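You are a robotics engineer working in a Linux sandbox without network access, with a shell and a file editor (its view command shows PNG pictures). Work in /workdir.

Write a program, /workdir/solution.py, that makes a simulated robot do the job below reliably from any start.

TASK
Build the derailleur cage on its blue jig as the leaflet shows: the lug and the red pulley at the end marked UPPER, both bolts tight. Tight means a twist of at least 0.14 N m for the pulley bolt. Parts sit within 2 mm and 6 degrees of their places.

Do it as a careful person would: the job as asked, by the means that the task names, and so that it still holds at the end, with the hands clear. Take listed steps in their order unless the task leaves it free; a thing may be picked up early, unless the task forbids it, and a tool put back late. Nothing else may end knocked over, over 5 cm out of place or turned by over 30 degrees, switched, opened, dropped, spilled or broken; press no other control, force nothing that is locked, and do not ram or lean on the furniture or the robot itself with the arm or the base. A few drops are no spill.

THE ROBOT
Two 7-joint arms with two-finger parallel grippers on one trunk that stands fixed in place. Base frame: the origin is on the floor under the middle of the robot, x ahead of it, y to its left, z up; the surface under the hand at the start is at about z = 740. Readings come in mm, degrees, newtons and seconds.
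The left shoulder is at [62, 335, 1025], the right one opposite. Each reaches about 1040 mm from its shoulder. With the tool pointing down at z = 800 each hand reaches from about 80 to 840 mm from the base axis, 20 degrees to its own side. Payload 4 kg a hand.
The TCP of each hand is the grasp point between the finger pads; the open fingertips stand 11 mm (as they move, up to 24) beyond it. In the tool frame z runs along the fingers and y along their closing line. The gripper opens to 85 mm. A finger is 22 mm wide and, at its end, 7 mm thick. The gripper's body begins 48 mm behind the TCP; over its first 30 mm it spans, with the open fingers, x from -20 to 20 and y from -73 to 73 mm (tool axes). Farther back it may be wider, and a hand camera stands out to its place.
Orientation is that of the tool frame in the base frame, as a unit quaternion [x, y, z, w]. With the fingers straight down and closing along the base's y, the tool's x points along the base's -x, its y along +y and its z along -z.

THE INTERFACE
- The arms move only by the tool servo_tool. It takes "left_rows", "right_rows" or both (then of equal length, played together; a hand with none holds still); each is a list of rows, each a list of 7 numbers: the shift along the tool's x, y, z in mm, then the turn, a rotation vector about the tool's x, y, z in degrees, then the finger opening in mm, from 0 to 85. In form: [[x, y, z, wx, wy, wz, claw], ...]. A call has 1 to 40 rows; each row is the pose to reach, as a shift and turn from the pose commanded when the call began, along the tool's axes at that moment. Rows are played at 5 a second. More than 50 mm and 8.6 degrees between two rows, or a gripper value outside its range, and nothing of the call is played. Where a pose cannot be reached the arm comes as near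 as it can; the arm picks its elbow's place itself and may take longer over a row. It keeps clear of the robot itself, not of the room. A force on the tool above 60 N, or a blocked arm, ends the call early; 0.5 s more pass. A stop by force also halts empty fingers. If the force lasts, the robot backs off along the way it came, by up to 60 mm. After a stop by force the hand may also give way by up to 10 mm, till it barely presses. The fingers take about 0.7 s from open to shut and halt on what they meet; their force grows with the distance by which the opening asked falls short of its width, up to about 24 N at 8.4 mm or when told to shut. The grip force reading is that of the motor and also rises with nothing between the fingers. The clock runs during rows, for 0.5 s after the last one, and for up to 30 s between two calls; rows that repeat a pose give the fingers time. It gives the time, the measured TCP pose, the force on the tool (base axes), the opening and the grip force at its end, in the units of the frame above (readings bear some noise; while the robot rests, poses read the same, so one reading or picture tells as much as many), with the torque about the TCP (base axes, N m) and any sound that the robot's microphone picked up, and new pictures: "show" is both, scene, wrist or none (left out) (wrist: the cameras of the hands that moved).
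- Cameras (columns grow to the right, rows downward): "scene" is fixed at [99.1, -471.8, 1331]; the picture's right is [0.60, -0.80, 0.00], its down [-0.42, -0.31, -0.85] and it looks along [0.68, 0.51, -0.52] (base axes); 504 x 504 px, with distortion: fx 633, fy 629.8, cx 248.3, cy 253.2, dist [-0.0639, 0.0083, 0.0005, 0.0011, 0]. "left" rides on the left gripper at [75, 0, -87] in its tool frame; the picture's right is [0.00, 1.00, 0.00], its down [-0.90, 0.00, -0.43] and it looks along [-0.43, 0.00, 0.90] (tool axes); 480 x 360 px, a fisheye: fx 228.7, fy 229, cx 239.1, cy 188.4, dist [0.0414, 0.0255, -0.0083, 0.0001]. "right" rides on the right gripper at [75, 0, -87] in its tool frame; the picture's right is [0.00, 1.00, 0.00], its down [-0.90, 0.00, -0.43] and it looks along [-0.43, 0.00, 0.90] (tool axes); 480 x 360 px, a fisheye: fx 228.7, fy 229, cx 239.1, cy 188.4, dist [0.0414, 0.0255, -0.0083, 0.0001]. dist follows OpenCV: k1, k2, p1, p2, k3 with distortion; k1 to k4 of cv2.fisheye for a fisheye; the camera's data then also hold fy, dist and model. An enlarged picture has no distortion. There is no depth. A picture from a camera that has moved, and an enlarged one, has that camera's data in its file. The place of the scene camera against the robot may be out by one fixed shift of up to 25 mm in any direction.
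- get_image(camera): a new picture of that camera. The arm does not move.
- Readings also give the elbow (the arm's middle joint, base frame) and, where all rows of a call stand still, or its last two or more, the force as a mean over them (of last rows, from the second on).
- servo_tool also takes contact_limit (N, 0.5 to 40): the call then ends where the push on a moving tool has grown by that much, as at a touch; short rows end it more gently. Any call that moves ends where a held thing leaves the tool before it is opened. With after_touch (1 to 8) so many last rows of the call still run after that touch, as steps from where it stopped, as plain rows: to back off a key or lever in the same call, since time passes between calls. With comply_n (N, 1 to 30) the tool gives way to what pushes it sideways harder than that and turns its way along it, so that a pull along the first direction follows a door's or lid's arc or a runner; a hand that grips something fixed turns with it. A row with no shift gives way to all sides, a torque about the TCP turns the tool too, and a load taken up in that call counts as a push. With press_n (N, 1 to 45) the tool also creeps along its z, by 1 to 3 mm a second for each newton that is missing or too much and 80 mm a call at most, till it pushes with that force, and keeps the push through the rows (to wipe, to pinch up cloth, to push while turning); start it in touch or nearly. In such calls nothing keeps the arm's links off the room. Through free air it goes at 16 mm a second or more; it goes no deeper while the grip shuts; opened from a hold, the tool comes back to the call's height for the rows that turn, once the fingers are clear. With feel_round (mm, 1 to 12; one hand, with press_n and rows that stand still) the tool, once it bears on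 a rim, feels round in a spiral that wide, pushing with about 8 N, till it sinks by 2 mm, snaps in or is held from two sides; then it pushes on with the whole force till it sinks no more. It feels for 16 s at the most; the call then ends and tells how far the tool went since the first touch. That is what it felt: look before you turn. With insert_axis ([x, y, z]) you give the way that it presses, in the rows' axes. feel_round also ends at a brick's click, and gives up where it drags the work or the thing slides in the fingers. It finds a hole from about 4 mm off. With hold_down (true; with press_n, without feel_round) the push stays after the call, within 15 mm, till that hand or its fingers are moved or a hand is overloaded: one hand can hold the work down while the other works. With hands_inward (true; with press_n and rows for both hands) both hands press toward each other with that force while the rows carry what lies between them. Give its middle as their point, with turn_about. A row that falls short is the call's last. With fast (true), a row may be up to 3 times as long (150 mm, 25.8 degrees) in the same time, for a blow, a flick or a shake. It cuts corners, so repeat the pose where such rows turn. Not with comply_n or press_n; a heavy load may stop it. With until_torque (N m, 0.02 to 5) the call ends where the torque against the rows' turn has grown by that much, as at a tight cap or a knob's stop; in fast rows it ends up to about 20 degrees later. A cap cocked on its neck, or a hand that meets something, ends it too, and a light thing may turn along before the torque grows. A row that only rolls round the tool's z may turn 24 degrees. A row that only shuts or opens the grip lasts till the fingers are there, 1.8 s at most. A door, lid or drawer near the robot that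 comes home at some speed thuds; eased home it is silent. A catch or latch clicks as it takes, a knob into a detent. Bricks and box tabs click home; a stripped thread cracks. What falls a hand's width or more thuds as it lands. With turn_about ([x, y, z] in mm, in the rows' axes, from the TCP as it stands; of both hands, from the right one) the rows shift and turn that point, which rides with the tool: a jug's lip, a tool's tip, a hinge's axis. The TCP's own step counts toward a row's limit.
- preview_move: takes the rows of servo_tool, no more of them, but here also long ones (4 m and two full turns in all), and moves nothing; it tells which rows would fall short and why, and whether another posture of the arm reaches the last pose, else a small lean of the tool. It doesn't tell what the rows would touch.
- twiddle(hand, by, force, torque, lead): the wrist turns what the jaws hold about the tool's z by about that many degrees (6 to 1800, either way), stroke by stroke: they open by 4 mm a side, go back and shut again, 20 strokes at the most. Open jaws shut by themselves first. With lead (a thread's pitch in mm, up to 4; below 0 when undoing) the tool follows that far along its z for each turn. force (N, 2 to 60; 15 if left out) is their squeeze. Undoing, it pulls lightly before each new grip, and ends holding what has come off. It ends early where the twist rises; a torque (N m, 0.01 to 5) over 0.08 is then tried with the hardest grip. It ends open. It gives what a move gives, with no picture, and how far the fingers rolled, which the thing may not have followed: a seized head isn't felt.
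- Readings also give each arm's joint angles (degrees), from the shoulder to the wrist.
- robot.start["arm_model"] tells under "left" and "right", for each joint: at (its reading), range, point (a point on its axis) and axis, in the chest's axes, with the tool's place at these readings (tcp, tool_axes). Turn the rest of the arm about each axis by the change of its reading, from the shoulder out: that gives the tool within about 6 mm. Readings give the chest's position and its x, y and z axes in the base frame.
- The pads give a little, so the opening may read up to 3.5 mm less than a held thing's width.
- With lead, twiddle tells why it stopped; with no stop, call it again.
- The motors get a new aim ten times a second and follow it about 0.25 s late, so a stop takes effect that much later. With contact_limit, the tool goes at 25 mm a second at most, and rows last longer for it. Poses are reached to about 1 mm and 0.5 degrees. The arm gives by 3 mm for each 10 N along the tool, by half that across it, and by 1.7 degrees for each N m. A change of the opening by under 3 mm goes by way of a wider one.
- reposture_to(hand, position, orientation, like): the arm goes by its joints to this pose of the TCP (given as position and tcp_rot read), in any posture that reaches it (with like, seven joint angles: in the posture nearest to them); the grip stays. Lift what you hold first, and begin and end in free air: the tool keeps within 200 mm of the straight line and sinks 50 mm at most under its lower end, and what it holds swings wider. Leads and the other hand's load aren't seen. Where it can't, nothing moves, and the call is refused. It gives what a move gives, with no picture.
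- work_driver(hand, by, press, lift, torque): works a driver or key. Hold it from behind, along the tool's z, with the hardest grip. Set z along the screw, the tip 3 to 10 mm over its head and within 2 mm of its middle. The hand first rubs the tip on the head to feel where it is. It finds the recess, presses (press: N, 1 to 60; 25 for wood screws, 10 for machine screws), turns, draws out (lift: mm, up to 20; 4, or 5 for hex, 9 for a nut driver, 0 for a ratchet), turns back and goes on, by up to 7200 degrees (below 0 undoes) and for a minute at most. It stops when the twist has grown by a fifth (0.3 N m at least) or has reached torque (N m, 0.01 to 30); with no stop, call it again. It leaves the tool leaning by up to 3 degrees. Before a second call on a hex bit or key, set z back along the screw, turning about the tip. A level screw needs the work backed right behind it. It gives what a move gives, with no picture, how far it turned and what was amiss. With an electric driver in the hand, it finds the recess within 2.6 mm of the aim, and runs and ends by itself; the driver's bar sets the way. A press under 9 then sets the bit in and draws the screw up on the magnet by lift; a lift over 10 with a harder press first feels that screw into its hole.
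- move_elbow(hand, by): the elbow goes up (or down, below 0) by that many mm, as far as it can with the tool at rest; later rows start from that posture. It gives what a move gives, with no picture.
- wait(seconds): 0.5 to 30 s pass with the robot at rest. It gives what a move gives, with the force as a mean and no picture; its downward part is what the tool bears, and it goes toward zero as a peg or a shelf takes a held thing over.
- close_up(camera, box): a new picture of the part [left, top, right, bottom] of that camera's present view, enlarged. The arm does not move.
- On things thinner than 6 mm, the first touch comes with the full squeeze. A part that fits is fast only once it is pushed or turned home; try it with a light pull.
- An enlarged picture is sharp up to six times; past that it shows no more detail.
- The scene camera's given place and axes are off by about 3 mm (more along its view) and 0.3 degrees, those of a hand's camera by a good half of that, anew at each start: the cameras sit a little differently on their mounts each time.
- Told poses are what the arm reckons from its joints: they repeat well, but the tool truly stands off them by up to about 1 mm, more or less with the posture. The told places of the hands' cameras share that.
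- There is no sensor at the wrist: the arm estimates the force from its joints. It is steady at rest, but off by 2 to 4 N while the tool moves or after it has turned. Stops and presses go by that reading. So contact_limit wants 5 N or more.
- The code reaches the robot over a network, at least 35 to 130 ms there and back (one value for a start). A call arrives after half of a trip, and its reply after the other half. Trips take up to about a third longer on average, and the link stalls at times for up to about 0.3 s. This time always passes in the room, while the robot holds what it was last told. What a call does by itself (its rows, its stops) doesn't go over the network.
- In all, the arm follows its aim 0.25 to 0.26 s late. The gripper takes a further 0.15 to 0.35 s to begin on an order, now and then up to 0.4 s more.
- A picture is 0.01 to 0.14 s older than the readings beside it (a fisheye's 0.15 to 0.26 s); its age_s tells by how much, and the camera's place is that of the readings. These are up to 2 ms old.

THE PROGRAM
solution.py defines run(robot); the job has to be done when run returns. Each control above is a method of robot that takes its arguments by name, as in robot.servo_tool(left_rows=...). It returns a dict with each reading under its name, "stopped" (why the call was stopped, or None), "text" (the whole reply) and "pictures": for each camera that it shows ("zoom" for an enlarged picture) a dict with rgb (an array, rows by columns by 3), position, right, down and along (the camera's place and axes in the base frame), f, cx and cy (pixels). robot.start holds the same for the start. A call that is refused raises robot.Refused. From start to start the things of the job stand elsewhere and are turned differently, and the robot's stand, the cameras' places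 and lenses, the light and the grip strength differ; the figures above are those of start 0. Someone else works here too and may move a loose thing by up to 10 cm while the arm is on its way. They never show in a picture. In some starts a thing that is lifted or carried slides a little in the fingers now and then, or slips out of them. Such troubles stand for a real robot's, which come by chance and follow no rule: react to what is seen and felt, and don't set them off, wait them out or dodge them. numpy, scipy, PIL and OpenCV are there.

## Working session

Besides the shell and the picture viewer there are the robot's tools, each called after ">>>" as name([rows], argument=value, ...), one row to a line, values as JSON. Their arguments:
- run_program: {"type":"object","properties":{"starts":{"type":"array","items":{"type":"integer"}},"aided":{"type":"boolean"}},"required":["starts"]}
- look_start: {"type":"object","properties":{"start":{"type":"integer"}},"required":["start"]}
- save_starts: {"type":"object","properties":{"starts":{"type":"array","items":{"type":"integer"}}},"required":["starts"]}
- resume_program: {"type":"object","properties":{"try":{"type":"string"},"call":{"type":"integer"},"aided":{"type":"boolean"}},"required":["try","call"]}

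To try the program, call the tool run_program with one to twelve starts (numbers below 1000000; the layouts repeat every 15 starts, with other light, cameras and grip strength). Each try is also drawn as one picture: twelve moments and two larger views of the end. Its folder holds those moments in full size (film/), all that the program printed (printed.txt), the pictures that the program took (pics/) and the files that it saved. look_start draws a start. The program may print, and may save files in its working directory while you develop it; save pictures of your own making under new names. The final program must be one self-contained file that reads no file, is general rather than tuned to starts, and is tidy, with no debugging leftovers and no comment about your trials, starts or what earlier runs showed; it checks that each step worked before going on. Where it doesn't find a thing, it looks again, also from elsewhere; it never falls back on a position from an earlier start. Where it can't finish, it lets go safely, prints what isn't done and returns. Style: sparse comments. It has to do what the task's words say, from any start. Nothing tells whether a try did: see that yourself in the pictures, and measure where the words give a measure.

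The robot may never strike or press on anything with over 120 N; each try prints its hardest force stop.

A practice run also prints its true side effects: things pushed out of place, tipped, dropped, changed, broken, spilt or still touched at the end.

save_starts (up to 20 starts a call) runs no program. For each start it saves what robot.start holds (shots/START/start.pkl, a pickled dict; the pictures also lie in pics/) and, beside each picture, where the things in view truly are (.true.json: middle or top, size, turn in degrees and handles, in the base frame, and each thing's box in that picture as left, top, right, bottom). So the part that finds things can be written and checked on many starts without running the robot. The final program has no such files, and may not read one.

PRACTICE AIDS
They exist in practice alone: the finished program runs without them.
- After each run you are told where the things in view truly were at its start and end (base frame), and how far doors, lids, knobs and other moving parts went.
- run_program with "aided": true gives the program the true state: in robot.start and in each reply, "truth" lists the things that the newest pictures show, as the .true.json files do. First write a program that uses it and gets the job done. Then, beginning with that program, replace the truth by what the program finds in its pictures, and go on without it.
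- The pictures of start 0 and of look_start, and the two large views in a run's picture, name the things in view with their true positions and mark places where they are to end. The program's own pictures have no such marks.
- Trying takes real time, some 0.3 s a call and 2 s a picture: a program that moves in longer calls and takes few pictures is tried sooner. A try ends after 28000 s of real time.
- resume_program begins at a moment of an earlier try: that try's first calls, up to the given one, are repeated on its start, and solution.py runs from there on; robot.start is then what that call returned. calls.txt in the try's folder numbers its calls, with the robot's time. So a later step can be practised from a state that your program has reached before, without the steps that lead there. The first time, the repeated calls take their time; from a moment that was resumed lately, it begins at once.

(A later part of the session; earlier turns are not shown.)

```bash
cd /workdir; cat src/i_fit.py
```

```text
# ---------------------------------------------------------------- fitting one part

# Heights above the middle of the outer plate: where the part sits, first bears on a rim, and is let go.
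Step = namedtuple('Step', 'kind end seat rim release')
UPPER, LOWER, PLATE_TOP = 1, -1, 12.9
STEPS = [Step(OUTER, 0, 0, 7.5, 0),
         Step(SHIELD, UPPER, 2.35, 13.35, 5.5), Step(SHIELD, LOWER, 2.35, 13.35, 5.5),
         Step(BUSH, UPPER, 5.7, 15, 7.6), Step(BUSH, LOWER, 5.7, 15, 7.6),
         Step(RED, UPPER, 5.7, 10.7, 5.2), Step(PURPLE, LOWER, 5.7, 10.7, 5.2),
         Step(SHIELD, UPPER, 9, 13.35, 9.4), Step(SHIELD, LOWER, 9, 13.35, 9.4),
         Step(INNER, 0, 11.4, 14, 10.6),
         Step(BOLT, UPPER, 20.5, 24.5, 20.3), Step(BOLT, LOWER, 20.5, 24.5, 20.3)]


def describe(step):
    return step.kind.name + {UPPER: ' at UPPER', LOWER: ' at LOWER', 0: ''}[step.end]


def spiral(pitch, yaw):
    """The middle twice, then two rings around it."""
    rings = [(1, (0, 180, 60, 240, 120, 300)), (1.9, (0, 180, 30, 210, 330, 150, 60, 240, 300, 120, 90, 270))]
    return [0 * EZ] * 2 + [pitch * radius * level(yaw + turn) for radius, turns in rings for turn in turns]


def by_faces(arm, kind):
    """A leaning plate is squeezed upright and ends flat between the pads."""
    return kind is INNER and 1.6 < arm.opening < 4.5


def holds(arm, kind):
    return max(kind.width - 3.6, arm.claw + 1.1) < arm.opening < kind.width + 2 or by_faces(arm, kind)


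def lose(cell, kind, place, why):
    cell.last_seen[kind] = place
    raise Trouble(f'the {kind.name} {why}')


def check_hold(cell, arm):
    held = arm.held
    if not holds(arm, held.kind):
        arm.held = None
        lose(cell, held.kind, (cell.last_seen[held.kind] + arm.pose.p) / 2, 'is no longer in the fingers')
    cell.last_seen[held.kind] = arm.pose(held.pose.p)


def choose(cell, parts, seat):
    """The handiest of these parts, its plan, and whether that leads straight to the seat."""
    plans = [(*plan_fitting(cell.bench, cell.arms, part, seat), part) for part in parts]
    direct = min(cost for cost, _, _ in plans) < 12
    if not direct:
        plans = [(*plan_laying(cell.bench, cell.arms, part), part) for part in parts]
    cost, plan, part = min(plans, key=lambda entry: entry[0])
    if plan is None:
        cell.bench.loose = [other for other in cell.bench.loose if other not in parts]
        lose(cell, part.kind, part.pose.p, 'lies where the fingers cannot take it')
    cell.plan = plan
    note('plan', part.kind.name, part.pose.p, direct, cost, show_plan(plan, part))  #D
    return part, plan, direct


def approach(cell, kind, seat):
    """Brings an open hand over a part and makes sure of how that lies."""
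    parts = cell.find(kind)
    if not parts:
        raise Stuck(f'no {kind.name} was found')
    part, plan, direct = choose(cell, parts, seat)
    for _ in range(3):
        arm, hover = plan.arm, plan.grasp.shifted(HOVER * way_out(plan.grasp))
        beside = side_look(cell.bench, arm, hover, part.pose.p, 110 if kind is BOLT else 65 * kind.is_plate)
        pose = cell.inspect(arm, [beside, hover], kind, part.pose, plan.opening)
        if pose is None:
            cell.bench.loose.remove(part)
            cell.mistaken.append(part)
            lose(cell, kind, part.pose.p, 'is not where it was seen')
        part.pose = pose
        judge('pre', part)  #D
        part, plan, direct = choose(cell, [part], seat)
        if plan.arm is arm and norm(plan.grasp.R - hover.R) < .45:
            return part, plan, direct
    cell.travel(plan.arm, plan.grasp.shifted(HOVER * way_out(plan.grasp)), plan.opening)
    return part, plan, direct


def pick(cell, part, plan):
    arm, kind, out = plan.arm, part.kind, way_out(plan.grasp)
    arm.move(plan.grasp.shifted(20 * out), claw=plan.opening)
    for _ in range(2):
        if arm.move(plan.grasp, step=3, contact_limit=8):
            break
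    arrived, held = (arm.pose.p - plan.grasp.p) @ out < 1.8, arm.pose.inverse() @ part.pose
    if arrived and plan.shallow:
        arm.move(plan.grasp.shifted(-4.2 * EZ), step=2, pressing=True)
        arm.grip(*kind.width + vec(4, .8, -3, -3), *[0] * (kind is not SHIELD))
    elif arrived:
        arm.grip(0, 0)
    note('gripped', arm.opening, arm.force, arm.pose.p - plan.grasp.p, held.p)  #D
    if by_faces(arm, kind):
        held = arm.pose.inverse() @ Pose(at_height(part.pose.p, part.bottom + 13), tipping(part.pose, 90) @ part.pose.R)
    if not holds(arm, kind):
        arm.grip(plan.opening, plan.opening)
    arm.shift(HOVER * (EZ if holds(arm, kind) else out), step=7)
    if not holds(arm, kind):
        raise Trouble(f'the fingers missed the {kind.name}')
    cell.bench.loose.remove(part)
    cell.last_seen[kind] = part.pose.p
    arm.held = Part(kind, Pose(held.p * (1, 0, 1), held.R))


def look_in_hand(cell, arm):
    """Measures anew how the part sits in the fingers."""
    check_hold(cell, arm)
    kind, held = arm.held.kind, arm.held.pose
    view = arm.zoom(arm.pose(held.p), kind.reach + 10)
    pivots = (0, 0) if kind.is_large else (0, 0, -15, 15, -30, 30, -50, 50)
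    found = slide_search(view, kind.outline, [view.hand @ Pose(held.p, rot(a * EY) @ held.R) for a in pivots], 6, kind.contrast)
    score, pose = best_of([(score - .08 * (a != 0), pose) for a, (score, pose) in zip(pivots, found)])
    pose = fit_part([view], kind, pose, (4, 4, .3, 2, 2, 3) if kind.is_large else (4, 4, .05, .3, .3, 3))
    score = agreement([view], kind, pose)
    note('in hand', (view.hand.inverse() @ pose).p, (view.hand.inverse() @ pose).p - held.p, tilt_of(pose.axis), score)  #D
    keep('hand', views=[view], kind=kind.name, guess=view.hand @ held, fit=pose, score=score)  #D
    judge('hand', Part(kind, pose))  #D
    if score > .35:
        arm.held.pose = view.hand.inverse() @ pose


def let_go(cell, arm):
    """Opens the fingers and draws them off the part; gives the part as it was left."""
    part, arm.held = Part(arm.held.kind, arm.load), None
    arm.grip(*[part.kind.width + 5] * 3)
    arm.shift(HOVER * way_out(arm.aim), step=8)
    cell.last_seen[part.kind] = part.pose.p
    return part


def lay_down(cell, arm, R):
    held, spot = arm.held, cell.bench.free_spot()
    if by_faces(arm, held.kind):
        rolled = [tipping(Pose(R=R) @ held.pose, 55) @ R for R in (tool_axes(yaw, 10) for yaw in range(-90, 91, 30))]
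        R = min(rolled, key=lambda R: strain(arm, Pose(spot + HOVER * EZ, R)))
    pose = Pose(spot - R @ held.pose.p, R)
    lowest = pose(np.vstack([held.pose(held.kind.hull), tip_points(held.kind.width, 0)]))[:, 2].min()
    pose = pose.shifted((TABLE - lowest) * EZ)
    cell.travel(arm, pose.shifted(20 * EZ))
    check_hold(cell, arm)
    arm.move(pose, step=3, contact_limit=8, pressing=True)
    part = let_go(cell, arm)
    cell.survey(part.pose.p, [part.kind])


def locate_seat(cell, arm, step, hover):
    """Looks at the pins or posts that the held part goes onto."""
    bench, rise = cell.bench, (JIG_SEAT + 1.5) * EZ
    base, posts = bench.jig.shifted(rise), dict.fromkeys([step.end] if step.end else [LOWER, UPPER])
    for lift, sideways in ((0, 65 * step.kind.is_plate), (30, 90), (60, 0)):
        cell.travel(arm, side_look(bench, arm, hover.shifted(lift * EZ), base((step.end * POST_X, 0, POST_TOP)), sideways))
        check_hold(cell, arm)
        if step.kind is OUTER:
            jig = cell.measure(arm, jig_top_outline, bench.jig, 22, [(x, 0, JIG_SEAT) for x in (0, -POST_X, POST_X)])
            if jig:
                bench.jig = jig
                bench.place_fixtures()
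                return jig.shifted(rise)
            continue
        for end in posts:
            posts[end] = posts[end] or cell.measure(arm, post_mouth, Pose(base((end * POST_X, 0, POST_TOP))), 13)
        if all(posts.values()):
            yaw = base.yaw if step.end else heading(posts[UPPER].p - posts[LOWER].p)
            return Pose(np.mean([post.p for post in posts.values()], 0) - POST_TOP * EZ, rot(yaw * EZ))
    raise Trouble(f'the place for the {describe(step)} is not in sight')


def righted(arm, base):
    """The attitude of the hand in which its part is level, and a plate in line with the base."""
    part = arm.aim @ arm.held.pose
    if arm.held.kind.is_plate:
        return rot((part.yaw + wrap(base.yaw - part.yaw, 180)) * EZ) @ arm.held.pose.R.T
    return tipping(part, 0) @ arm.aim.R


def gauge_bolt(arm, over, plate_top):
    """Touches the plate with the bolt's tip to learn how far that stands out of the fingers."""
    arm.move(over, step=5)
    if not arm.shift(-15 * EZ, step=1, contact_limit=6, pressing=True):
        arm.held.pose.p += (plate_top - arm.load(BOLT_TIP * EZ)[2]) * arm.pose.R[2]
        note('gauged', arm.held.pose.p, arm.force)  #D
    arm.shift(6 * EZ, step=3)


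def lower_onto(cell, arm, step, base):
    """Lowers the held part; where it bears on a rim, it tries again a little to the side."""
    def at(height, offset=0):
        return Pose(base.p + height * EZ + offset - R @ arm.held.pose.p, R)
    R, kind = arm.aim.R, step.kind
    clear = max(step.rim, POST_TOP + kind.foot) + 5
    cell.travel(arm, at(clear + 3))
    for count, offset in enumerate(spiral(.9 if kind is BOLT else 1.3, arm.yaw)):
        if count % 6 == 1 or count == 0:
            if count:
                arm.move(at(clear), step=4, settle=2)
            look_in_hand(cell, arm)
            R = righted(arm, base)
            if norm(R - arm.aim.R) > .3:
                raise Trouble(f'the {kind.name} has turned in the fingers')
            if kind is BOLT:
                gauge_bolt(arm, at(clear, -7 * step.end * base.R[:, 0]), base.p[2] + PLATE_TOP)
        arm.move(at(step.rim + 2.5, offset), step=4, contact_limit=10)
        arm.move(at(step.release, offset), step=1.3, contact_limit=7, pressing=True)
        height = arm.load.p[2] - base.p[2]
        note('lowered', count, arm.load.p - base.p, step[2:], arm.force, arm.opening)  #D
        if height < step.rim - min(2., (step.rim - step.seat) / 2):
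            return
        check_hold(cell, arm)
        arm.shift(3 * EZ, step=3)
    arm.move(at(clear), step=4)
    raise Trouble(f'the {describe(step)} does not go on')


def tamp(arm, hover, top, opening):
    """Presses a part down with a fingertip on each side of its post."""
    corner = hover((8 * np.clip(10 * -hover.R[2, 0], -1, 1), 0, tip_length(opening)))
    arm.move(hover.shifted(top + 14 * EZ - corner), claw=opening, step=5, settle=2)
    arm.move(hover.shifted(top - 3 * EZ - corner), step=2, contact_limit=10, pressing=True)
    arm.shift(18 * EZ, step=6)


def confirm(cell, arm, step, base):
    """Lets go and checks from two sides that the part has reached its seat."""
    part, kind, seat = let_go(cell, arm), step.kind, base.p + step.seat * EZ
    looks = [side_look(cell.bench, arm, arm.aim, seat, 65 * kind.is_plate), arm.aim]
    for tamped in (False, True):
        part.pose = cell.inspect(arm, looks, HEAD if kind is BOLT else kind, Pose(seat, part.pose.R), kind.width + 5)
        if part.pose is None or part.pose.p[2] < seat[2] - 5:
            lose(cell, kind, seat, 'is not on its seat')
        judge('seated', part)  #D
        off, high, tilt = gap(part.pose.p, seat), part.pose.p[2] - seat[2], tilt_of(part.pose.axis)
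        if off < 2.5 and high < 3.9 and tilt < 12:
            cell.bench.fitted[kind, step.end] = Part(kind, Pose(seat, levelled(part.pose.R)))
            cell.missing[kind] -= 1
            return
        if tamped or kind is BOLT or off > 2 + tilt / 10:
            break
        tamp(arm, looks[1], seat + kind.foot * EZ, min(kind.width - 4, 11))
    cell.bench.loose.append(part)
    raise Trouble(f'the {describe(step)} does not sit right')


def fit(cell, step):
    seat = cell.bench.jig @ Pose((step.end * POST_X, 0, JIG_SEAT + 1.5 + max(step.release, step.seat)))
    for _ in range(18):
        try:
            for arm in cell.arms:
                if arm.held:
                    lay_down(cell, arm, tool_axes(arm.yaw, 0))
            part, plan, direct = approach(cell, step.kind, seat.shifted(EZ * (1.5 if step.kind is BOLT else .5)))
            pick(cell, part, plan)
            if not direct or by_faces(plan.arm, part.kind):
                lay_down(cell, plan.arm, plan.drop.R)
                continue
            base = locate_seat(cell, plan.arm, step, plan.drop.shifted(HOVER * EZ))
            lower_onto(cell, plan.arm, step, base)
            return confirm(cell, plan.arm, step, base)
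        except Trouble as trouble:
            print(f'Setback: {trouble}.')
            if cell.plan:
                cell.bench.failed_poses.append(cell.plan.drop if cell.plan.arm.held else cell.plan.grasp)
    raise Stuck(f'the {describe(step)} could not be fitted')
```

```bash
cd /workdir; cat src/k_bolts.py
```

```text
# ---------------------------------------------------------------- screwing the bolts in

PITCH, HEAD_HOME = .8, JIG_SEAT + 17.3
HANDLE_GRIP, TURN_STEP, TIGHT = 90., 5., .22


def finger_stroke(arm, head, yaw):
    """Turns the head clockwise by two thirds of a turn, and comes back with open fingers."""
    rows = [(turn, 0, 16) for turn in range(24, 121, 24)] + [(120, 0, 0)] * 2
    rows += [(turn, .8, 0) for turn in range(120, -121, -24)] + [(-120, .8, 16)] * 2
    rows += [(turn, 0, 16) for turn in range(-120, 1, 24)]
    grasp = head + (tip_length(BOLT.width) - 1) * EZ
    arm.move(Pose(grasp, tool_axes(yaw)), claw=16, step=4, contact_limit=10)
    poses = [Pose(arm.aim.p - sink * EZ, arm.aim.R @ rot(-.998 * turn * EZ)) for turn, sink, _ in rows]
    if arm.play(poses, [claw for _, _, claw in rows])['stopped']:
        arm.grip(16, 16)
        raise Trouble('the fingers met something while turning the bolt')


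def run_in(cell, end):
    """Spins a bolt down with the fingers until its head is seen to be on the plate."""
    bench, bolt, home = cell.bench, cell.bench.fitted[BOLT, end], TABLE + HEAD_HOME
    arm = min(cell.arms, key=lambda arm: gap(arm.shoulder, bolt.pose.p) + 8 * arm.parked)
    yaw = heading(bolt.pose.p - arm.shoulder)
    for attempt in range(5):
        hover = within_reach(arm, Pose(bolt.pose.p + (tip_length(BOLT.width) + HOVER) * EZ, tool_axes(yaw)))
        try:
            head = cell.inspect(arm, [side_look(bench, arm, hover, bolt.pose.p), hover], HEAD, bolt.pose, 16)
            if head is None or gap(head.p, bolt.pose.p) > 5:
                raise Trouble('the head of the bolt is not in sight')
            judge('head', Part(BOLT, head))  #D
            if attempt and head.p[2] < home + 2.3:
                bolt.pose.p[2] = home
                return
            for stroke in range(11):
                sunk = min(stroke * PITCH * 2 / 3, bolt.pose.p[2] - home)
                finger_stroke(arm, at_height(head.p, bolt.pose.p[2] - sunk), yaw)
        except Trouble as trouble:
            print(f'Setback: {trouble}.')
        arm.move(hover, step=8)
    raise Stuck('a bolt does not run into its thread')


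def driver_grip(lean):
    """The driver's pose in the hand."""
    R = tool_axes(0, lean).T
    return Pose(5 * EZ - HANDLE_GRIP * R[:, 2], R)


def hand_for(held, tip, yaw):
    """The pose of the hand that stands the driver upright on this point."""
    R = tool_axes(yaw, heading((held.p[2] - 5, -held.p[0])))
    return Pose(tip - R @ held.p, R)


def sweep(bench, arm, held, tip, lift):
    """The longest run of yaws, clockwise, at which the hand can hold the driver on this point."""
    solids, runs = bench.fixed, [[]]
    for yaw in heading(tip - arm.shoulder) - np.arange(-65, 66, TURN_STEP):
        pose = hand_for(held, tip, yaw)
        if strain(arm, pose) + strain(arm, pose.shifted(lift * EZ)) < np.inf and freedom(solids, [pose], hand_points(45)) > 1:
            runs[-1].append(yaw)
        else:
            runs.append([])
    return max(runs, key=len)


def take_driver(cell):
    """Draws the driver with the arm and the lean that can turn it furthest."""
    bench, mouth = cell.bench, cell.bench.tube_mouth
    options = []
    for arm, lean in product(cell.arms, range(8, 37, 4)):
        held = driver_grip(lean)
        yaws = sweep(bench, arm, held, mouth - TUBE_DEPTH * EZ, TUBE_DEPTH + 15)
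        steps = min(len(sweep(bench, arm, held, bench.fitted[BOLT, end].pose.p, 18)) for end in (UPPER, LOWER))
        if yaws:
            merit = min(steps, 23) + min(len(yaws), 13) - lean / 10 - gap(arm.shoulder, mouth) / 50
            options.append((merit, arm, held, yaws[len(yaws) // 4:][:7]))
    if not options:
        raise Stuck('the driver is out of reach')
    _, arm, held, yaws = best_of(options)
    note('driver', arm.name, held.p, yaws[0], best_of(options)[0])  #D
    over = within_reach(arm, hand_for(held, mouth + 40 * EZ, yaws[0]))
    cell.travel(arm, over, 46)
    if arm.move(hand_for(held, mouth - TUBE_DEPTH * EZ, yaws[0]), step=8, contact_limit=12):
        arm.grip(0, 0)
    if not holds(arm, DRIVER):
        arm.grip(46, 46)
        arm.move(over, step=10)
        raise Trouble('the fingers missed the driver')
    arm.held, bench.driver = Part(DRIVER, held), []
    cell.last_seen[DRIVER], cell.stowing_yaw = mouth, yaws[-1]
    arm.shift((TUBE_DEPTH + 15) * EZ, step=6)
    check_hold(cell, arm)
    return arm


def sight_head(cell, watcher, top):
    R = tool_axes(-15 * watcher.side, 20)
    for x, y, z in ((0, 195, 185), (-45, 195, 165), (35, 200, 210)):
        stand = Pose(top + (x, y * watcher.side, z) - R @ CAMERA_MOUNT.p, R)
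        cell.travel(watcher, within_reach(watcher, stand), 0., alone=False)
        socket = cell.measure(watcher, head_face, Pose(top), 20, floor=2.)
        if socket:
            return socket
    raise Trouble('the head of the bolt is not in sight')


def sight_bit(arm, watcher, z, span):
    """Corrects where the tip is in the hand from the other hand's picture, given the tip's height."""
    guess = Pose(at_height(arm.load.p, z))
    view = watcher.zoom(guess.p, 20)
    score, pose = slide_search(view, bit_outline, [guess], span)[0]
    pose = fit_pose([(view, -smooth(view.rgb.mean(2), .8))], bit_outline, pose, (5, 5, .01, 2, 2, .01))[0]
    note('bit', pose.p - guess.p, score)  #D
    keep('bit', views=[view], outline='bit_outline', fit=pose, score=score)  #D
    if score < .45:
        raise Trouble('the tip of the driver is not in sight')
    arm.held.pose.p += (pose.p - guess.p) @ arm.pose.R
    return pose.p


def set_bit(arm, watcher, socket, yaw):
    """Stands the bit on the middle of the head; gives the point that the tip has to be sent to for that."""
    for attempt in range(4):
        spot = at_height(arm.aim(arm.held.pose.p) + socket - arm.load.p, socket[2])
        if attempt:
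            arm.shift(5 * EZ, step=2)
        arm.move(hand_for(arm.held.pose, spot + 3 * EZ, yaw), step=3, pressing=True)
        arm.shift(-14 * EZ, step=1, contact_limit=7, pressing=True)
        judge_bolts(arm, socket)  #D
        if attempt and arm.load.p[2] < socket[2] - 2.2 or gap(sight_bit(arm, watcher, socket[2], 5), socket) < .8:
            break
    return arm.aim(arm.held.pose.p)


def twist_home(arm, spot, yaws):
    """Turns clockwise until the handle slips in the fingers, then eases off; gives the twist reached.

    The reading scatters from move to move, so several are compared, with and without the load."""
    def twist_at(yaw):
        arm.move(hand_for(arm.held.pose, at_height(spot, arm.load.p[2] - 3), yaw), pressing=True, settle=1)
        judge_bolts(arm, spot, round(yaw), arm.torque[2])  #D
        return arm.torque[2]
    twists = []
    for yaw in yaws[1:-1]:
        twists.append(twist_at(yaw))
        if len(twists) > 7 and np.mean(twists[-3:]) > np.mean(twists[:-3]) + .27:
            break
    gains = [twist_at(yaw - turn) - twist_at(yaw - turn + 14) for turn in range(2, 8)]
    twist_at(yaw + 15)
    twist_at(yaw + 10)
    note('twist', np.array(twists), np.array(gains), np.mean(gains))  #D
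    return float(np.mean(gains))


def draw_bit(arm, watcher, spot, pulley):
    """Draws the bit out with a waggle, and makes sure that the cage has stayed on the jig."""
    bottom, yaw = at_height(spot, arm.load.p[2]), arm.yaw
    for swing in (4, 7, 10, 7, 10, 13):
        poses = [hand_for(arm.held.pose, bottom + rise * EZ + (.5 + swing / 15) * level(70 * k) * (rise < 5),
                          yaw + swing * level(90 * k)[1]) for k, rise in enumerate(np.linspace(-1, 5.5, 13))]
        arm.play(poses + poses[-1:], [0.] * 14, pressing=True)
        if arm.load.p[2] < bottom[2] + 4.7:
            arm.shift((bottom[2] + 5.5 - arm.load.p[2]) * EZ, step=1.5, settle=1)
        view = watcher.zoom(pulley.pose.p, 40)
        seen = best_of(slide_search(view, pulley.kind.outline, [Pose(pulley.pose.p, R) for R in pulley.kind.resting], 8))[1]
        note('drawn', arm.load.p - bottom, seen.p - pulley.pose.p)  #D
        judge_bolts(arm, spot)  #D
        if gap(seen.p, view.pose.p) < gap(pulley.pose.p, view.pose.p) + 1.8:
            arm.shift(4 * EZ, step=2, settle=1)
            return
        arm.shift(-6.5 * EZ, step=1, contact_limit=9, pressing=True)
    raise Stuck('the bit is jammed in a bolt')


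def tighten(cell, end):
    """One hand works the driver while the camera of the other watches its tip."""
    arm = next((arm for arm in cell.arms if arm.held), None) or take_driver(cell)
    watcher, top = cell.other(arm), cell.bench.fitted[BOLT, end].pose.p + 3 * EZ
    pulley = cell.bench.fitted[RED if end == UPPER else PURPLE, end]
    yaws = sweep(cell.bench, arm, arm.held.pose, top, 15)
    if len(yaws) < 14:
        raise Stuck('the driver cannot be turned over a bolt')
    cell.travel(arm, hand_for(arm.held.pose, top + 15 * EZ, yaws[0]))
    for offset in spiral(.7, 90)[:8]:
        socket = sight_head(cell, watcher, top)
        pulley.pose.p[:2] = socket.p[:2]
        arm.move(*(hand_for(arm.held.pose, socket.p + lift * EZ, yaws[0]) for lift in (15, 5)),
                 step=6, contact_limit=9, settle=1)
        check_hold(cell, arm)
        sight_bit(arm, watcher, arm.load.p[2], 9)
        spot = set_bit(arm, watcher, socket.p + offset, yaws[0])
        twist = twist_home(arm, spot, yaws)
        draw_bit(arm, watcher, spot, pulley)
        sight_bit(arm, watcher, arm.load.p[2], 9)
        arm.shift(9 * EZ)
        if twist > TIGHT:
            print(f'A bolt is tight, at about {twist:.2f} N m.')
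            return
    raise Trouble('a bolt does not come tight')


def return_driver(cell):
    arm, mouth, yaw = next(arm for arm in cell.arms if arm.held), cell.bench.tube_mouth, cell.stowing_yaw
    cell.travel(arm, hand_for(arm.held.pose, mouth + 15 * EZ, yaw))
    for offset in spiral(2.2, yaw)[1:]:
        check_hold(cell, arm)
        arm.move(hand_for(arm.held.pose, mouth + offset + 6 * EZ, yaw), step=4)
        arm.shift(-22 * EZ, step=2, contact_limit=8, pressing=True)
        note('tube', offset, arm.load.p - mouth, arm.force)  #D
        if arm.load.p[2] < mouth[2] - 8:
            break
        arm.shift(6 * EZ, step=4)
    else:
        raise Trouble('the driver does not go into its holder')
    for _ in range(2):
        arm.shift((mouth[2] - TUBE_DEPTH - arm.aim(arm.held.pose.p)[2]) * EZ, step=3, contact_limit=10, pressing=True)
    note('tube end', arm.load.p - mouth, arm.force)  #D
    cell.bench.driver, arm.held = Part(DRIVER, Pose(mouth - TUBE_DEPTH * EZ)).solids, None
    arm.grip(46, 46)
    arm.move(arm.aim.shifted(55 * EZ), within_reach(arm, arm.aim.shifted(95 * EZ)), step=12)
```

```bash
cd /workdir; cat src/d_parts.py src/e_bench.py
```

```text
# ---------------------------------------------------------------- shapes of the parts

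POST_X, POST_TOP, POST_BORE = 46., 12.5, 2.21
PIN_X, PIN_TOP, JIG_SEAT, JIG_BASE = 11., 41.5, 34., 6.
JIG_HALF = (75., 35.)
TRAY_HALF, TRAY_TOP, TRAY_REST = (100., 80.), 8., 20.
BOLT_TIP, BOLT_LYING = -12., 78.5


def silhouette(contour, eye, low, high, chamfer):
    """The edges at which a chamfered slab with this contour ends, seen from the eye."""
    outward = contour[:, 6:]
    above = eye[2] - (low + high) / 2 + 1e-6
    slope = -((eye - contour[:, :3]) * outward).sum(1) / above
    steep = abs(slope) < 1
    edges = contour.copy()
    edges[:, 2] = np.where(slope > 0, high - chamfer * steep, low + chamfer * steep)
    edges[:, :3] -= outward * chamfer * ~steep[:, None]
    edges[:, 6:] = unit(outward + slope[:, None] * EZ)
    return edges


def cylinder(eye, radius, low, high, chamfer, count=40, centre=(0, 0, 0)):
    edges = [silhouette(arc(centre, radius, count), eye, low, high, chamfer)]
    toward = unit(eye - centre)
    flank = int(norm(toward[:2]) * (high - low - 2 * chamfer) * count / (7 * radius))
    for side in (-1, 1) if flank > 1 else ():
        out = side * unit(np.cross(EZ, toward))
        foot = centre + radius * out
        edges.append(line(foot + (low + chamfer) * EZ, foot + (high - chamfer) * EZ, flank, out))
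    return np.vstack(edges)


def bore(eye, centre, radius, half, chamfer, count):
    edges = silhouette(arc(centre, radius, count, hole=True), eye, -half, half, chamfer)
    way = eye - edges[:, :3]
    mouth = edges[:, :2] + way[:, :2] * (np.sign(eye[2]) * half - edges[:, 2:3]) / (way[:, 2:] + 1e-6)
    return edges[np.linalg.norm(mouth - vec(*centre)[:2], axis=1) < radius + chamfer + .01]


def both_sides(x0, x1, y, count, hole=False):
    return np.vstack([line((x0, side * y, 0), (x1, side * y, 0), count, (-side if hole else side) * EY)
                      for side in (-1, 1)])


def shield_outline(eye):
    return np.vstack([cylinder(eye, 10, -.8, .8, .4, 60),
                      arc((0, 0, .8 * np.sign(eye[2])), 3.9, 16, hole=True)])


def bush_outline(eye):
    return np.vstack([cylinder(eye, 6, -2.5, 2.5, .45, 48), bore(eye, (0, 0, 0), 3.5, 2.5, .45, 20)])


def head_face(eye):
    return np.vstack([arc((0, 0, -.2), 3.85, 36), arc((0, 0, 0), 2.55, 24, hole=True)])


def head_outline(eye):
    return placed(head_face(eye), Pose(3 * EZ))


def bit_outline(eye):
    out = level(heading(eye) + 90)
    flanks = [line(2.15 * side * out + 1.5 * EZ, 2.15 * side * out + 14 * EZ, 12, side * out) for side in (-1, 1)]
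    return np.vstack([*flanks, arc((0, 0, 0), 2.1, 14, heading(eye) - 50, heading(eye) + 50)])


def bolt_outline(eye):
    """The flank of the head mirrors the table, so its end faces count wherever they show."""
    facing = unit(eye)[2]
    shank = cylinder(eye, 2.45, BOLT_TIP, -3, .8, 24)
    way = eye - shank[:, :3]
    under_head = shank[:, :2] + way[:, :2] * (-3 - shank[:, 2:3]) / (way[:, 2:] + 1e-6)
    shank = shank[(shank[:, 2] < -4) & ((np.linalg.norm(under_head, axis=1) > 4.3) | (facing < 0))]
    if facing > .75:
        return np.vstack([shank, head_outline(eye)])
    if facing < -.5:
        return np.vstack([shank, arc((0, 0, -2.8), 4.05, 32, heading(eye) - 145, heading(eye) + 145)])
    return np.vstack([shank, cylinder(eye, 4, -3, 3, .45, 40)])


def pulley_outline(teeth, radius):
    tooth = [line((radius, -.7, 0), (radius, .7, 0), 2, EX)]
    for side in (-1, 1):
        tooth.append(line((radius - .8, 1.68 * side, 0), (radius - 3.2, 2.2 * side, 0), 2, unit((.22, side, 0))))
    root = level(180 / teeth)
    tooth.append(arc((radius - 2.2) * root, 4, 3, 150 + 180 / teeth, 210 + 180 / teeth, hole=True))
    contour = np.vstack([placed(np.vstack(tooth), Pose(R=rot(360 * k / teeth * EZ))) for k in range(teeth)])

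    def outline(eye):
        return silhouette(contour, eye, -1.1, 1.1, .3)
    return outline


def post_mouth(eye, centre=(0, 0, 0)):
    return arc(centre, POST_BORE, 30, hole=True)


OUTER_CONTOUR = np.vstack([both_sides(-28, 28, 10, 14), arc((-POST_X, 0, 0), 16, 30, 65, 295),
                           arc((POST_X, 0, 0), 16, 12, 10, 115), arc((62.8, -14.1, 0), 8, 12, -110, 30),
                           both_sides(21, 29, 2.6, 3, True), both_sides(-29, -21, 2.6, 3, True)])
INNER_CONTOUR = np.vstack([both_sides(-32, 32, 10, 14), arc((-POST_X, 0, 0), 13, 24, 70, 290),
                           arc((POST_X, 0, 0), 13, 24, -110, 110),
                           both_sides(8, 23, 2.6, 5, True), both_sides(-23, -8, 2.6, 5, True)])


def outer_outline(eye):
    edges = silhouette(OUTER_CONTOUR, eye, -1.5, 1.5, .35)
    mouths = [post_mouth(eye, (x, 0, POST_TOP)) for x in (-POST_X, POST_X) if unit(eye)[2] > .3]
    return np.vstack([edges, *mouths])


def inner_outline(eye):
    return np.vstack([silhouette(INNER_CONTOUR, eye, -1.5, 1.5, .35),
                      *(bore(eye, (side * POST_X, 0, 0), 3.6, 1.5, .35, 12) for side in (-1, 1))])


def slab_contour(half_length, half_width, count):
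    ends = placed(both_sides(8 - half_width, half_width - 8, half_length, count), Pose(R=rot(90 * EZ)))
    return np.vstack([both_sides(8 - half_length, half_length - 8, half_width, count), ends])


def jig_base_outline(eye):
    return silhouette(slab_contour(*JIG_HALF, 16), eye, 0, JIG_BASE, .5)


def tray_outline(eye):
    return silhouette(slab_contour(*TRAY_HALF, 20), eye, 0, TRAY_TOP, .5)


def jig_top_outline(eye):
    edges = []
    for side in (-1, 1):
        edges += [arc((side * POST_X, 0, JIG_SEAT), 11, 30), arc((side * PIN_X, 0, PIN_TOP), 1.65, 16),
                  cylinder(eye, 3, JIG_SEAT, PIN_TOP - 3, 0, 20, vec(side * PIN_X, 0, 0))]
    return np.vstack(edges)


class Solid:
    """A box, grown by a radius in its own x and y."""

    def __init__(self, pose, half, radius=0.):
        self.pose, self.half, self.radius = pose, vec(*half), radius

    def moved(self, pose):
        return Solid(pose @ self.pose, self.half, self.radius)

    def rim(self):
        ring = arc((0, 0, 0), self.radius, 24) if self.radius else both_sides(-self.half[0], *self.half[:2], 20)
        return self.pose(np.vstack([ring[:, :3] + side * self.half[2] * EZ for side in (-1, 1)]))

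    def distance(self, points):
        x, y, z = np.moveaxis(abs(self.pose.local(points)) - self.half, -1, 0)
        return corner_distance(corner_distance(x, y) - self.radius, z)


def corner_distance(a, b):
    return np.where((a > 0) & (b > 0), np.sqrt(a * a + b * b), np.maximum(a, b))


def disc(x, y, radius, low, high):
    return Solid(Pose((x, y, (low + high) / 2)), (0, 0, (high - low) / 2), radius)


def clearance(solids, points, enough=30.):
    """The distance from each point to the nearest solid, as far as it matters."""
    points = np.asarray(points, float)
    low, high = points.reshape(-1, 3).min(0), points.reshape(-1, 3).max(0)
    nearest = np.full(points.shape[:-1], enough)
    for solid in solids:
        if solid.distance((low + high) / 2) < norm(high - low) / 2 + enough:
            nearest = np.minimum(nearest, solid.distance(points))
    return nearest


def turned(period, step):
    return [rot(yaw * EZ) for yaw in np.arange(0, period - 1e-6, step)]


def tipped(tilts, step=30):
    return [rot(yaw * EZ) @ rot(tilt * EY) for tilt in tilts for yaw in range(0, 360, step)]


class Kind:
    """A sort of part. `under` is how far below its middle the fingertips may reach."""

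    def __init__(self, name, outline, solids, width, under, resting, leaning=(), teeth=0):
        self.name, self.outline, self.solids, self.teeth = name, outline, solids, teeth
        self.width, self.under, self.resting, self.leaning = width, under, resting, list(leaning)
        self.hull = np.vstack([solid.rim() for solid in solids])
        self.reach, self.foot = np.linalg.norm(self.hull, axis=1).max(), -self.hull[:, 2].min()
        self.is_large, self.is_plate = self.reach > 20, self.reach > 50
        self.contrast = 2. if self.is_plate else 3.5


def pulley(name, teeth, radius):
    return Kind(name, pulley_outline(teeth, radius), [disc(0, 0, radius, -1.1, 1.1), disc(0, 0, 9, -2.5, 2.5)],
                2 * radius, 8, turned(360 / teeth, 60 / teeth), teeth=teeth)


def plate_solids(boss):
    return [Solid(Pose(), (POST_X, 10, 1.5))] + [disc(x, 0, boss, -1.5, 1.5) for x in (-POST_X, POST_X)]


SHIELD = Kind('dust shield', shield_outline, [disc(0, 0, 10, -.85, .85)], 20, 2.8, [np.eye(3)],
              tipped((25, 45, 65)) + tipped((88,), 10))
BUSH = Kind('bush', bush_outline, [disc(0, 0, 6, -2.5, 2.5)], 12, 4, [np.eye(3)], tipped((40, 90)))
BOLT = Kind('bolt', bolt_outline, [disc(0, 0, 4, -3, 3), disc(0, 0, 2, BOLT_TIP, -3)], 8, 8.8,
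            [np.eye(3), rot(180 * EX)], tipped((25, 55, 125, 155)) + tipped((BOLT_LYING,), 12))
HEAD = Kind('bolt head', head_outline, BOLT.solids, 8, 1, [np.eye(3)])
DRIVER = Kind('driver', bit_outline, [disc(0, 0, 13.5, 64, 135.5), disc(0, 0, 2.5, 0, 64)], 26, 13, [np.eye(3)])
RED, PURPLE = pulley('red pulley', 11, 24.5), pulley('purple pulley', 13, 28.5)
OUTER = Kind('outer plate', outer_outline, plate_solids(16) + [disc(62.8, -14.1, 8, -1.5, 1.5)]
             + [disc(x, 0, 3, 1.5, POST_TOP) for x in (-POST_X, POST_X)], 20, 7, turned(360, 4))
INNER = Kind('inner plate', inner_outline, plate_solids(13), 20, 4, turned(180, 4),
             [R @ rot(35 * EX) for R in turned(360, 4)])


class Part:
    def __init__(self, kind, pose):
        self.kind, self.pose = kind, pose

    @property
    def solids(self):
        return [solid.moved(self.pose) for solid in self.kind.solids]

    @property
    def bottom(self):
        return self.pose(self.kind.hull)[:, 2].min()


# ---------------------------------------------------------------- the jig, the trays and what stands around

TABLE = 740.
DRIVER_TUBE, TUBE_TOP, TUBE_DEPTH = (70., -48.), 53.5, 45.
JIG = [Solid(Pose(), (17, 7.5, JIG_SEAT)), *(disc(x, 0, 11, 0, JIG_SEAT) for x in (-POST_X, POST_X))]
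PARTS_TRAY = [*(disc(-72, y, 5.6, 0, TRAY_REST) for y in (-57, -19, 19, 57)),
              *(disc(-38, y, 5, 0, TRAY_REST) for y in (-40, 40)),
              *(disc(10, y, 9, 0, TRAY_REST) for y in (-38, 40)),
              *(disc(68, y, 4, 0, 23) for y in (15, 55)), disc(*DRIVER_TUBE, 10, 0, TUBE_TOP)]
PLATE_TRAY = [Solid(Pose((x, y, 0)), (half, 3.8, TRAY_REST)) for x, half in ((-50, 20), (45, 15.5)) for y in (-27, 27)]


class Trouble(Exception):
    """A setback that another attempt may overcome."""


class Stuck(Exception):
    """The job cannot go on."""


def cool_patches(view, centre, half, excess, known=()):
    """Outlines of the large areas that are bluer than the wood, each with whether it is darker too."""
    top, held = view.from_above(centre, half, 2.)
    if held.mean() < .05:
        return []
    rgb = smooth(top.rgb, .8) + 10
    coolness = np.log(rgb[..., 2] / rgb[..., 0])
    mask = held & (coolness > np.percentile(coolness[held], 25) + excess)
    mask &= (rgb[..., 0] < 255) | (rgb[..., 2] > 230)
    wood = np.median(rgb[..., 0][held & ~mask])
    mask &= clearance(known, top.on_plane(np.dstack(np.indices(mask.shape)[::-1]), centre[2])) > 8
    filled = np.zeros(mask.shape, np.uint8)
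    cv2.drawContours(filled, outer_contours(mask), -1, 1, -1)
    patches, neck = [], np.ones((15, 15), np.uint8)
    for core in outer_contours(cv2.erode(filled, neck)):
        inside = cv2.dilate(cv2.drawContours(np.zeros_like(filled), [core], -1, 1, -1), neck) > 0
        patches.append((top.on_plane(outer_contours(inside)[0][:, 0], centre[2])[:, :2].astype(np.float32),
                        np.median(rgb[..., 0][inside]) < .7 * wood))
    return patches


def rectangle(patch):
    middle, sides, yaw = cv2.minAreaRect(patch)
    return Pose((*middle, TABLE), rot((yaw + 90 * (sides[1] > sides[0])) * EZ)), vec(max(sides), min(sides)) / 2


def slabs(views, centre, window, half, excesses):
    """Rough poses of the rectangles of that size."""
    found = []
    for view in views:
        for excess in excesses:
            for patch, _ in cool_patches(view, centre, window, excess):
                pose, size = rectangle(patch)
                found.append((norm(size - half), pose))
    poses = []
    for error, pose in sorted(found, key=lambda entry: entry[0]):
        if error < 11 and all(gap(pose.p, other.p) > 30 for other in poses):
            poses.append(pose)
    return poses


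def fit_slab(views, outline, pose):
    return fit_pose(colour_sights(views), outline, pose, (9, 9, .01, .01, .01, 5), (6, 4, 2, 1.2), 8.)[0]


def brightness(views, points):
    values = [sample(view.rgb, view.project(points))[view.shows(points)] for view in views]
    return float(np.vstack([*values, np.zeros((1, 3))]).mean())


def labelled_end_first(views, base):
    """The jig's frame: seen from the side of the labels, UPPER (x) is on the left."""
    labels = np.array([(x * side, y, JIG_BASE) for side in (-1, 1) for x in range(32, 62, 2) for y in range(19, 29)])
    frames = [base, base @ Pose(R=rot(180 * EZ))]
    return max(frames, key=lambda frame: brightness(views, frame(labels)))


def neighbour_solids(patch, dark, toward):
    """A long edge that faces the work is the foot of a standing card; another dark patch is a tray of tall things."""
    hull = cv2.approxPolyDP(cv2.convexHull(patch), 4, True)[:, 0]
    corners = np.c_[hull, np.full(len(hull), TABLE)]
    a, b = max(zip(corners, np.roll(corners, -1, 0)), key=lambda edge: np.cross(edge[1] - toward, edge[0] - toward)[2])
    if norm(b - a) > 250:
        frame = Pose((a + b) / 2, rot(heading(b - a) * EZ) @ rot(-20 * EX))
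        return [Solid(frame @ Pose((0, 75, 140)), (norm(b - a) / 2 + 8, 75, 146))]
    pose, half = rectangle(patch)
    return [Solid(pose, (*half, 120))] if dark else []


class Bench:
    """What is known to stand where."""

    def __init__(self, jig, plate_tray, parts_tray, views):
        self.jig, self.plate_tray, self.parts_tray = jig, plate_tray, parts_tray
        self.loose, self.fitted, self.neighbours, self.failed_poses = [], {}, [], []
        self.place_fixtures()
        own = np.array([slab.pose.p + 10 * EZ for slab in self.slabs])
        for view in views:
            for patch, dark in cool_patches(view, jig.p + 100 * EX, vec(250, 480), .25, self.slabs):
                self.neighbours += [s for s in neighbour_solids(patch, dark, jig.p) if s.distance(own).min() > 70]
        self.place_fixtures()

    def place_fixtures(self):
        jig, trays = self.jig, (self.plate_tray, self.parts_tray)
        self.slabs = [Solid(jig, (*JIG_HALF, JIG_BASE))] + [Solid(tray, (*TRAY_HALF, TRAY_TOP)) for tray in trays]
        self.fixed = self.slabs + self.neighbours + [Solid(Pose(jig.p - 50 * EZ), (2000, 2000, 50))]
        for frame, solids in zip((jig, *trays), (JIG, PLATE_TRAY, PARTS_TRAY)):
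            self.fixed += [solid.moved(frame) for solid in solids]
        self.tube_mouth = self.parts_tray((*DRIVER_TUBE, TUBE_TOP))
        self.driver = Part(DRIVER, Pose(self.tube_mouth - TUBE_DEPTH * EZ)).solids
        self.screws = [disc(*(slab.half[:2] - 7.5) * (x, y), 4, 0, slab.half[2] + 2).moved(slab.pose)
                       for slab in self.slabs for x in (-1, 1) for y in (-1, 1)]

    def solids(self, loose=True, without=None):
        parts = [*self.fitted.values(), *(self.loose if loose else [])]
        return self.fixed + self.driver + [solid for part in parts if part is not without for solid in part.solids]

    def free_spot(self):
        spots = [self.jig((x, y, 0)) for y in (150, 110) for x in (0, -45, 45)]
        others = [solid for part in self.loose for solid in part.solids]
        return max(spots, key=lambda spot: clearance(others, spot, 80.))

    def floor_at(self, point):
        return TABLE + max([0.] + [slab.half[2] for slab in self.slabs if slab.distance(at_height(point, TABLE)) < 0])


def recognise_bench(views):
    for pose in slabs(views, vec(640, 0, TABLE + JIG_BASE), vec(300, 550), JIG_HALF, (1., 1.15, 1.3)):
        jig = labelled_end_first(views, fit_slab(views, jig_base_outline, pose))
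        rough = slabs(views, jig.p + TRAY_TOP * EZ, vec(250, 400), TRAY_HALF, (.3, .45))
        trays = [fit_slab(views, tray_outline, tray) for tray in rough if gap(tray.p, jig.p) < 260]
        if len(trays) == 2:
            trays = [Pose(tray.p, rot(wrap(tray.yaw, 180) * EZ)) for tray in trays]
            return Bench(jig, *sorted(trays, key=lambda tray: -jig.local(tray.p)[0]), views)
    return None
```

```bash
cd /workdir; cat runs/037_start9/printed.txt | cut -c1-260 | head -40; cat dev/e18.py dev/h.py
```

```text
[0] ===== finding the jig 0.51
[2] calibration left 0.91 [ 2.77 -2.15 -5.18] [ 0.01  0.02 -0.12]
[4] calibration right 0.98 [ 0.66  0.62 -1.16] [ 0.11 -0.03 -0.08]
[10] ===== finding the parts 2.11
[15]    seen inner plate [736.89 113.12 761.5 ] 0.0 88.45 0.98
[15]    seen outer plate [738.38 113.57 749.5 ] 0.0 -91.56 0.46
[15]    seen outer plate [646.87 108.66 761.5 ] 0.0 89.03 0.61
[15]    seen outer plate [745.15  29.37 734.21] 0.0 -164.67 0.22
[15]   T found inner plate [738.0, 114.0, 761.0] err [-1.1 -0.9  0.5] tilt 0 0 yaw 88 -92.0
[15]   T found outer plate [651.0, 114.0, 767.0] err [-1.1 -1.   0. ] tilt 0 0 yaw 89 -90.0
[17]   servo_tool stopped in row 2 (left hand): touch
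Setback: the left hand did not get where it was sent.
[22]    seen inner plate [737.05 113.44 761.5 ] 0.0 88.46 0.98
[22]    seen outer plate [739.36 113.77 749.5 ] 0.0 -91.99 0.42
[22]    seen outer plate [647.29 108.84 761.5 ] 0.0 89.16 0.63
[22]    seen outer plate [652.55 132.46 749.5 ] 0.0 -96.56 0.2
[22]    seen outer plate [609.83  92.96 761.5 ] 0.0 -133.34 0.16
[22]   T found inner plate [738.0, 114.0, 761.0] err [-0.9 -0.6  0.5] tilt 0 0 yaw 88 -92.0
[22]   T found outer plate [651.0, 114.0, 767.0] err [-0.6 -0.8  0. ] tilt 0 0 yaw 89 -90.0
[24]   servo_tool stopped in row 1 (left hand): touch
Setback: the left hand did not get where it was sent.
[29]    seen inner plate [737.11 113.59 761.5 ] 0.0 88.4 0.97
[29]    seen outer plate [739.27 114.06 749.5 ] 0.0 -91.97 0.45
[29]    seen outer plate [647.13 109.57 761.5 ] 0.0 89.99 0.64
[29]    seen outer plate [746.44  29.12 732.23] 0.0 -165.07 0.22
[29]   T found inner plate [738.0, 114.0, 761.0] err [-0.9 -0.4  0.5] tilt 0 0 yaw 88 -92.0
[29]   T found outer plate [651.0, 114.0, 767.0] err [-0.9 -0.   0. ] tilt 0 0 yaw 90 -90.0
Setback: the left hand did not get where it was sent.
[32]   servo_tool stops so far: 1 | stopped in row 5 (left hand): the arm was blocked (hand on something outside); the commanded pose is now the measured one
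[33]   servo_tool stops so far: 1 | stopped in row 1 (left hand): touch
Setback: the left hand did not get where it was sent.
[34]   servo_tool stops so far: 1
[35]   servo_tool stops so far: 1 | stopped in row 2 (left hand): touch
Setback: the left hand did not get where it was sent.
[36]   servo_tool stops so far: 1
[37]   servo_tool stops so far: 1 | stopped in row 1 (left hand): touch
Setback: the left hand did not get where it was sent.
Not done: finding the parts; fitting the outer plate; fitting the dust shield at UPPER; fitting the dust shield at LOWER; fitting the bush at UPPER; fitting the bush at LOWER; fitting the red pulley at UPPER; fitting the purple pulley at LOWER; fitting the dus
.                                                                                                                                                                                                                                                                   
def pinches(robot,cell):
    A=cell.arms[1];B=cell.bench
    def sh(near):
        robot.get_image(camera='right')
        t=min((t for t in robot.truth if t['name']=='dust shield'),key=lambda t:gap(t['centre'],near));return vec(*t['centre']),t['tilt']
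    p=B.parts_tray((-72,57,20.85))
    def at(p,h,lean=0,off=0,yaw=30):T=tool_axes(yaw,lean);return Pose(at_height(p,740+h)-T@vec(off,0,24.4),T)
    cell.travel(A,at(p,40,yaw=90),30);A.move(at(p,17.5,yaw=90),step=5);A.grip(0,0);A.shift(50*EZ,step=8)
    q=home=B.free_spot();A.move(at(q,70),at(q,20));A.move(at(q,1),step=3);A.grip(28,28);A.shift(30*EZ)
    import random;random.seed(int(p[0]*1000))
    for rep in range(60):
        lean,off,claw,press,yaw,st=[random.choice(x) for x in((0,4,7,10,14),(-8.3,-9.3,-10.3),(18.6,17,13,0),(1.5,3,5.5),range(0,60),(2,7))]
        q,t=sh(q);A.move(at(q,25,lean,off,yaw),claw=28,settle=2)
        ty=min((t for t in robot.truth if t['name']=='dust shield'),key=lambda t:gap(t['centre'],q))['yaw'];t0=t
        v=A.zoom(q,20);g=Pose(at_height(q,740.85));g=slide_search(v,shield_outline,[g],4)[0][1];q=fit_part([v],SHIELD,g,(3,3,.01,.01,.01,.01)).p
        h=.3+(11-abs(off))*abs(np.sin(np.radians(lean)))
        A.move(at(q,h,lean,off,yaw),step=3,contact_limit=8);A.move(at(q,h-press,lean,off,yaw),step=2,pressing=True)
        A.grip(*((25,21.8,18.6,18.6) if claw>18 else (24,20.8,17,17,*[claw]*(claw!=17))));o=A.opening;F=A.force[2];A.shift(20*EZ,step=st);o2=A.opening
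        A.move(at(home,70,lean,off,yaw),at(home,25,lean,off,yaw));q,t=sh(q);ok=q[2]>745
        print('PINCH',lean,off,claw,press,yaw,st,ty,t0,F,o,o2,A.opening,t,int(ok))
        if ok:A.move(at(home,1.5,lean,off,yaw),step=4);A.grip(28,28);q=home
def run(robot):
    c=next(t['centre'] for t in robot.start['truth'] if t['name']=='inner cage plate');lay=min(range(15),key=lambda i:gap(_LAY[i],c))
    if lay in(4,5,7,8):pinches(*begin(robot,0)[:2]);quiet()
    else:_run(robot)

_LAY=[(739,167),(619,219),(668,163),(730,314),(688,215),(709,219),(690,167),(693,215),(743,215),(738,114),(698,314),(679,216),(749,215),(721,266),(719,169)]
def begin(robot,stock=True):
    robot=Counted(robot);c=next(t['centre'] for t in robot.truth if t['name']=='inner cage plate')
    lay=min(range(15),key=lambda i:gap(_LAY[i],c));cell=Cell(robot);cell.find_bench()
    if stock:cell.take_stock()
    return robot,cell,lay
def only(cell,kind,key):
    ps=sorted((p for p in cell.bench.loose if p.kind is kind),key=key)
    for p in ps[1:]:cell.bench.loose.remove(p);cell.bench.fitted['x',id(p)]=p
def do(robot,cell,*idx):
    for i in idx:
        note('=====',describe(STEPS[i]));print('RESULT',i,succeeds(robot,fit,cell,STEPS[i]))
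_run=run
```

```bash
cd /workdir; ls runs/037_start9; sed -n 10,40p runs/037_start9/calls.txt | cut -c1-200; ls runs/037_start9/film
```

```text
calls.txt
film
film.png
keep.pkl
pics
printed.txt
solution.py
10 14.3 s get_image
11 19.1 s servo_tool
12 21.1 s servo_tool
13 21.2 s close_up
14 23.8 s servo_tool
15 23.9 s close_up
16 34.1 s servo_tool
17 35.4 s servo_tool
18 39.6 s servo_tool
19 40.8 s servo_tool
20 40.9 s close_up
21 43.5 s servo_tool
22 43.6 s close_up
23 53.4 s servo_tool
24 54.6 s servo_tool
25 58.8 s servo_tool
26 60.1 s servo_tool
27 60.1 s close_up
28 62.8 s servo_tool
29 62.8 s close_up
30 72.7 s servo_tool
31 74.2 s servo_tool
32 76.3 s servo_tool
33 77.6 s servo_tool
34 79.2 s servo_tool
35 80.6 s servo_tool
36 82.3 s servo_tool
37 83.6 s servo_tool
00_0s.png
01_6s.png
02_12s.png
03_19s.png
04_34s.png
05_40s.png
06_40s.png
07_53s.png
08_59s.png
09_73s.png
10_79s.png
11_84s.png
```

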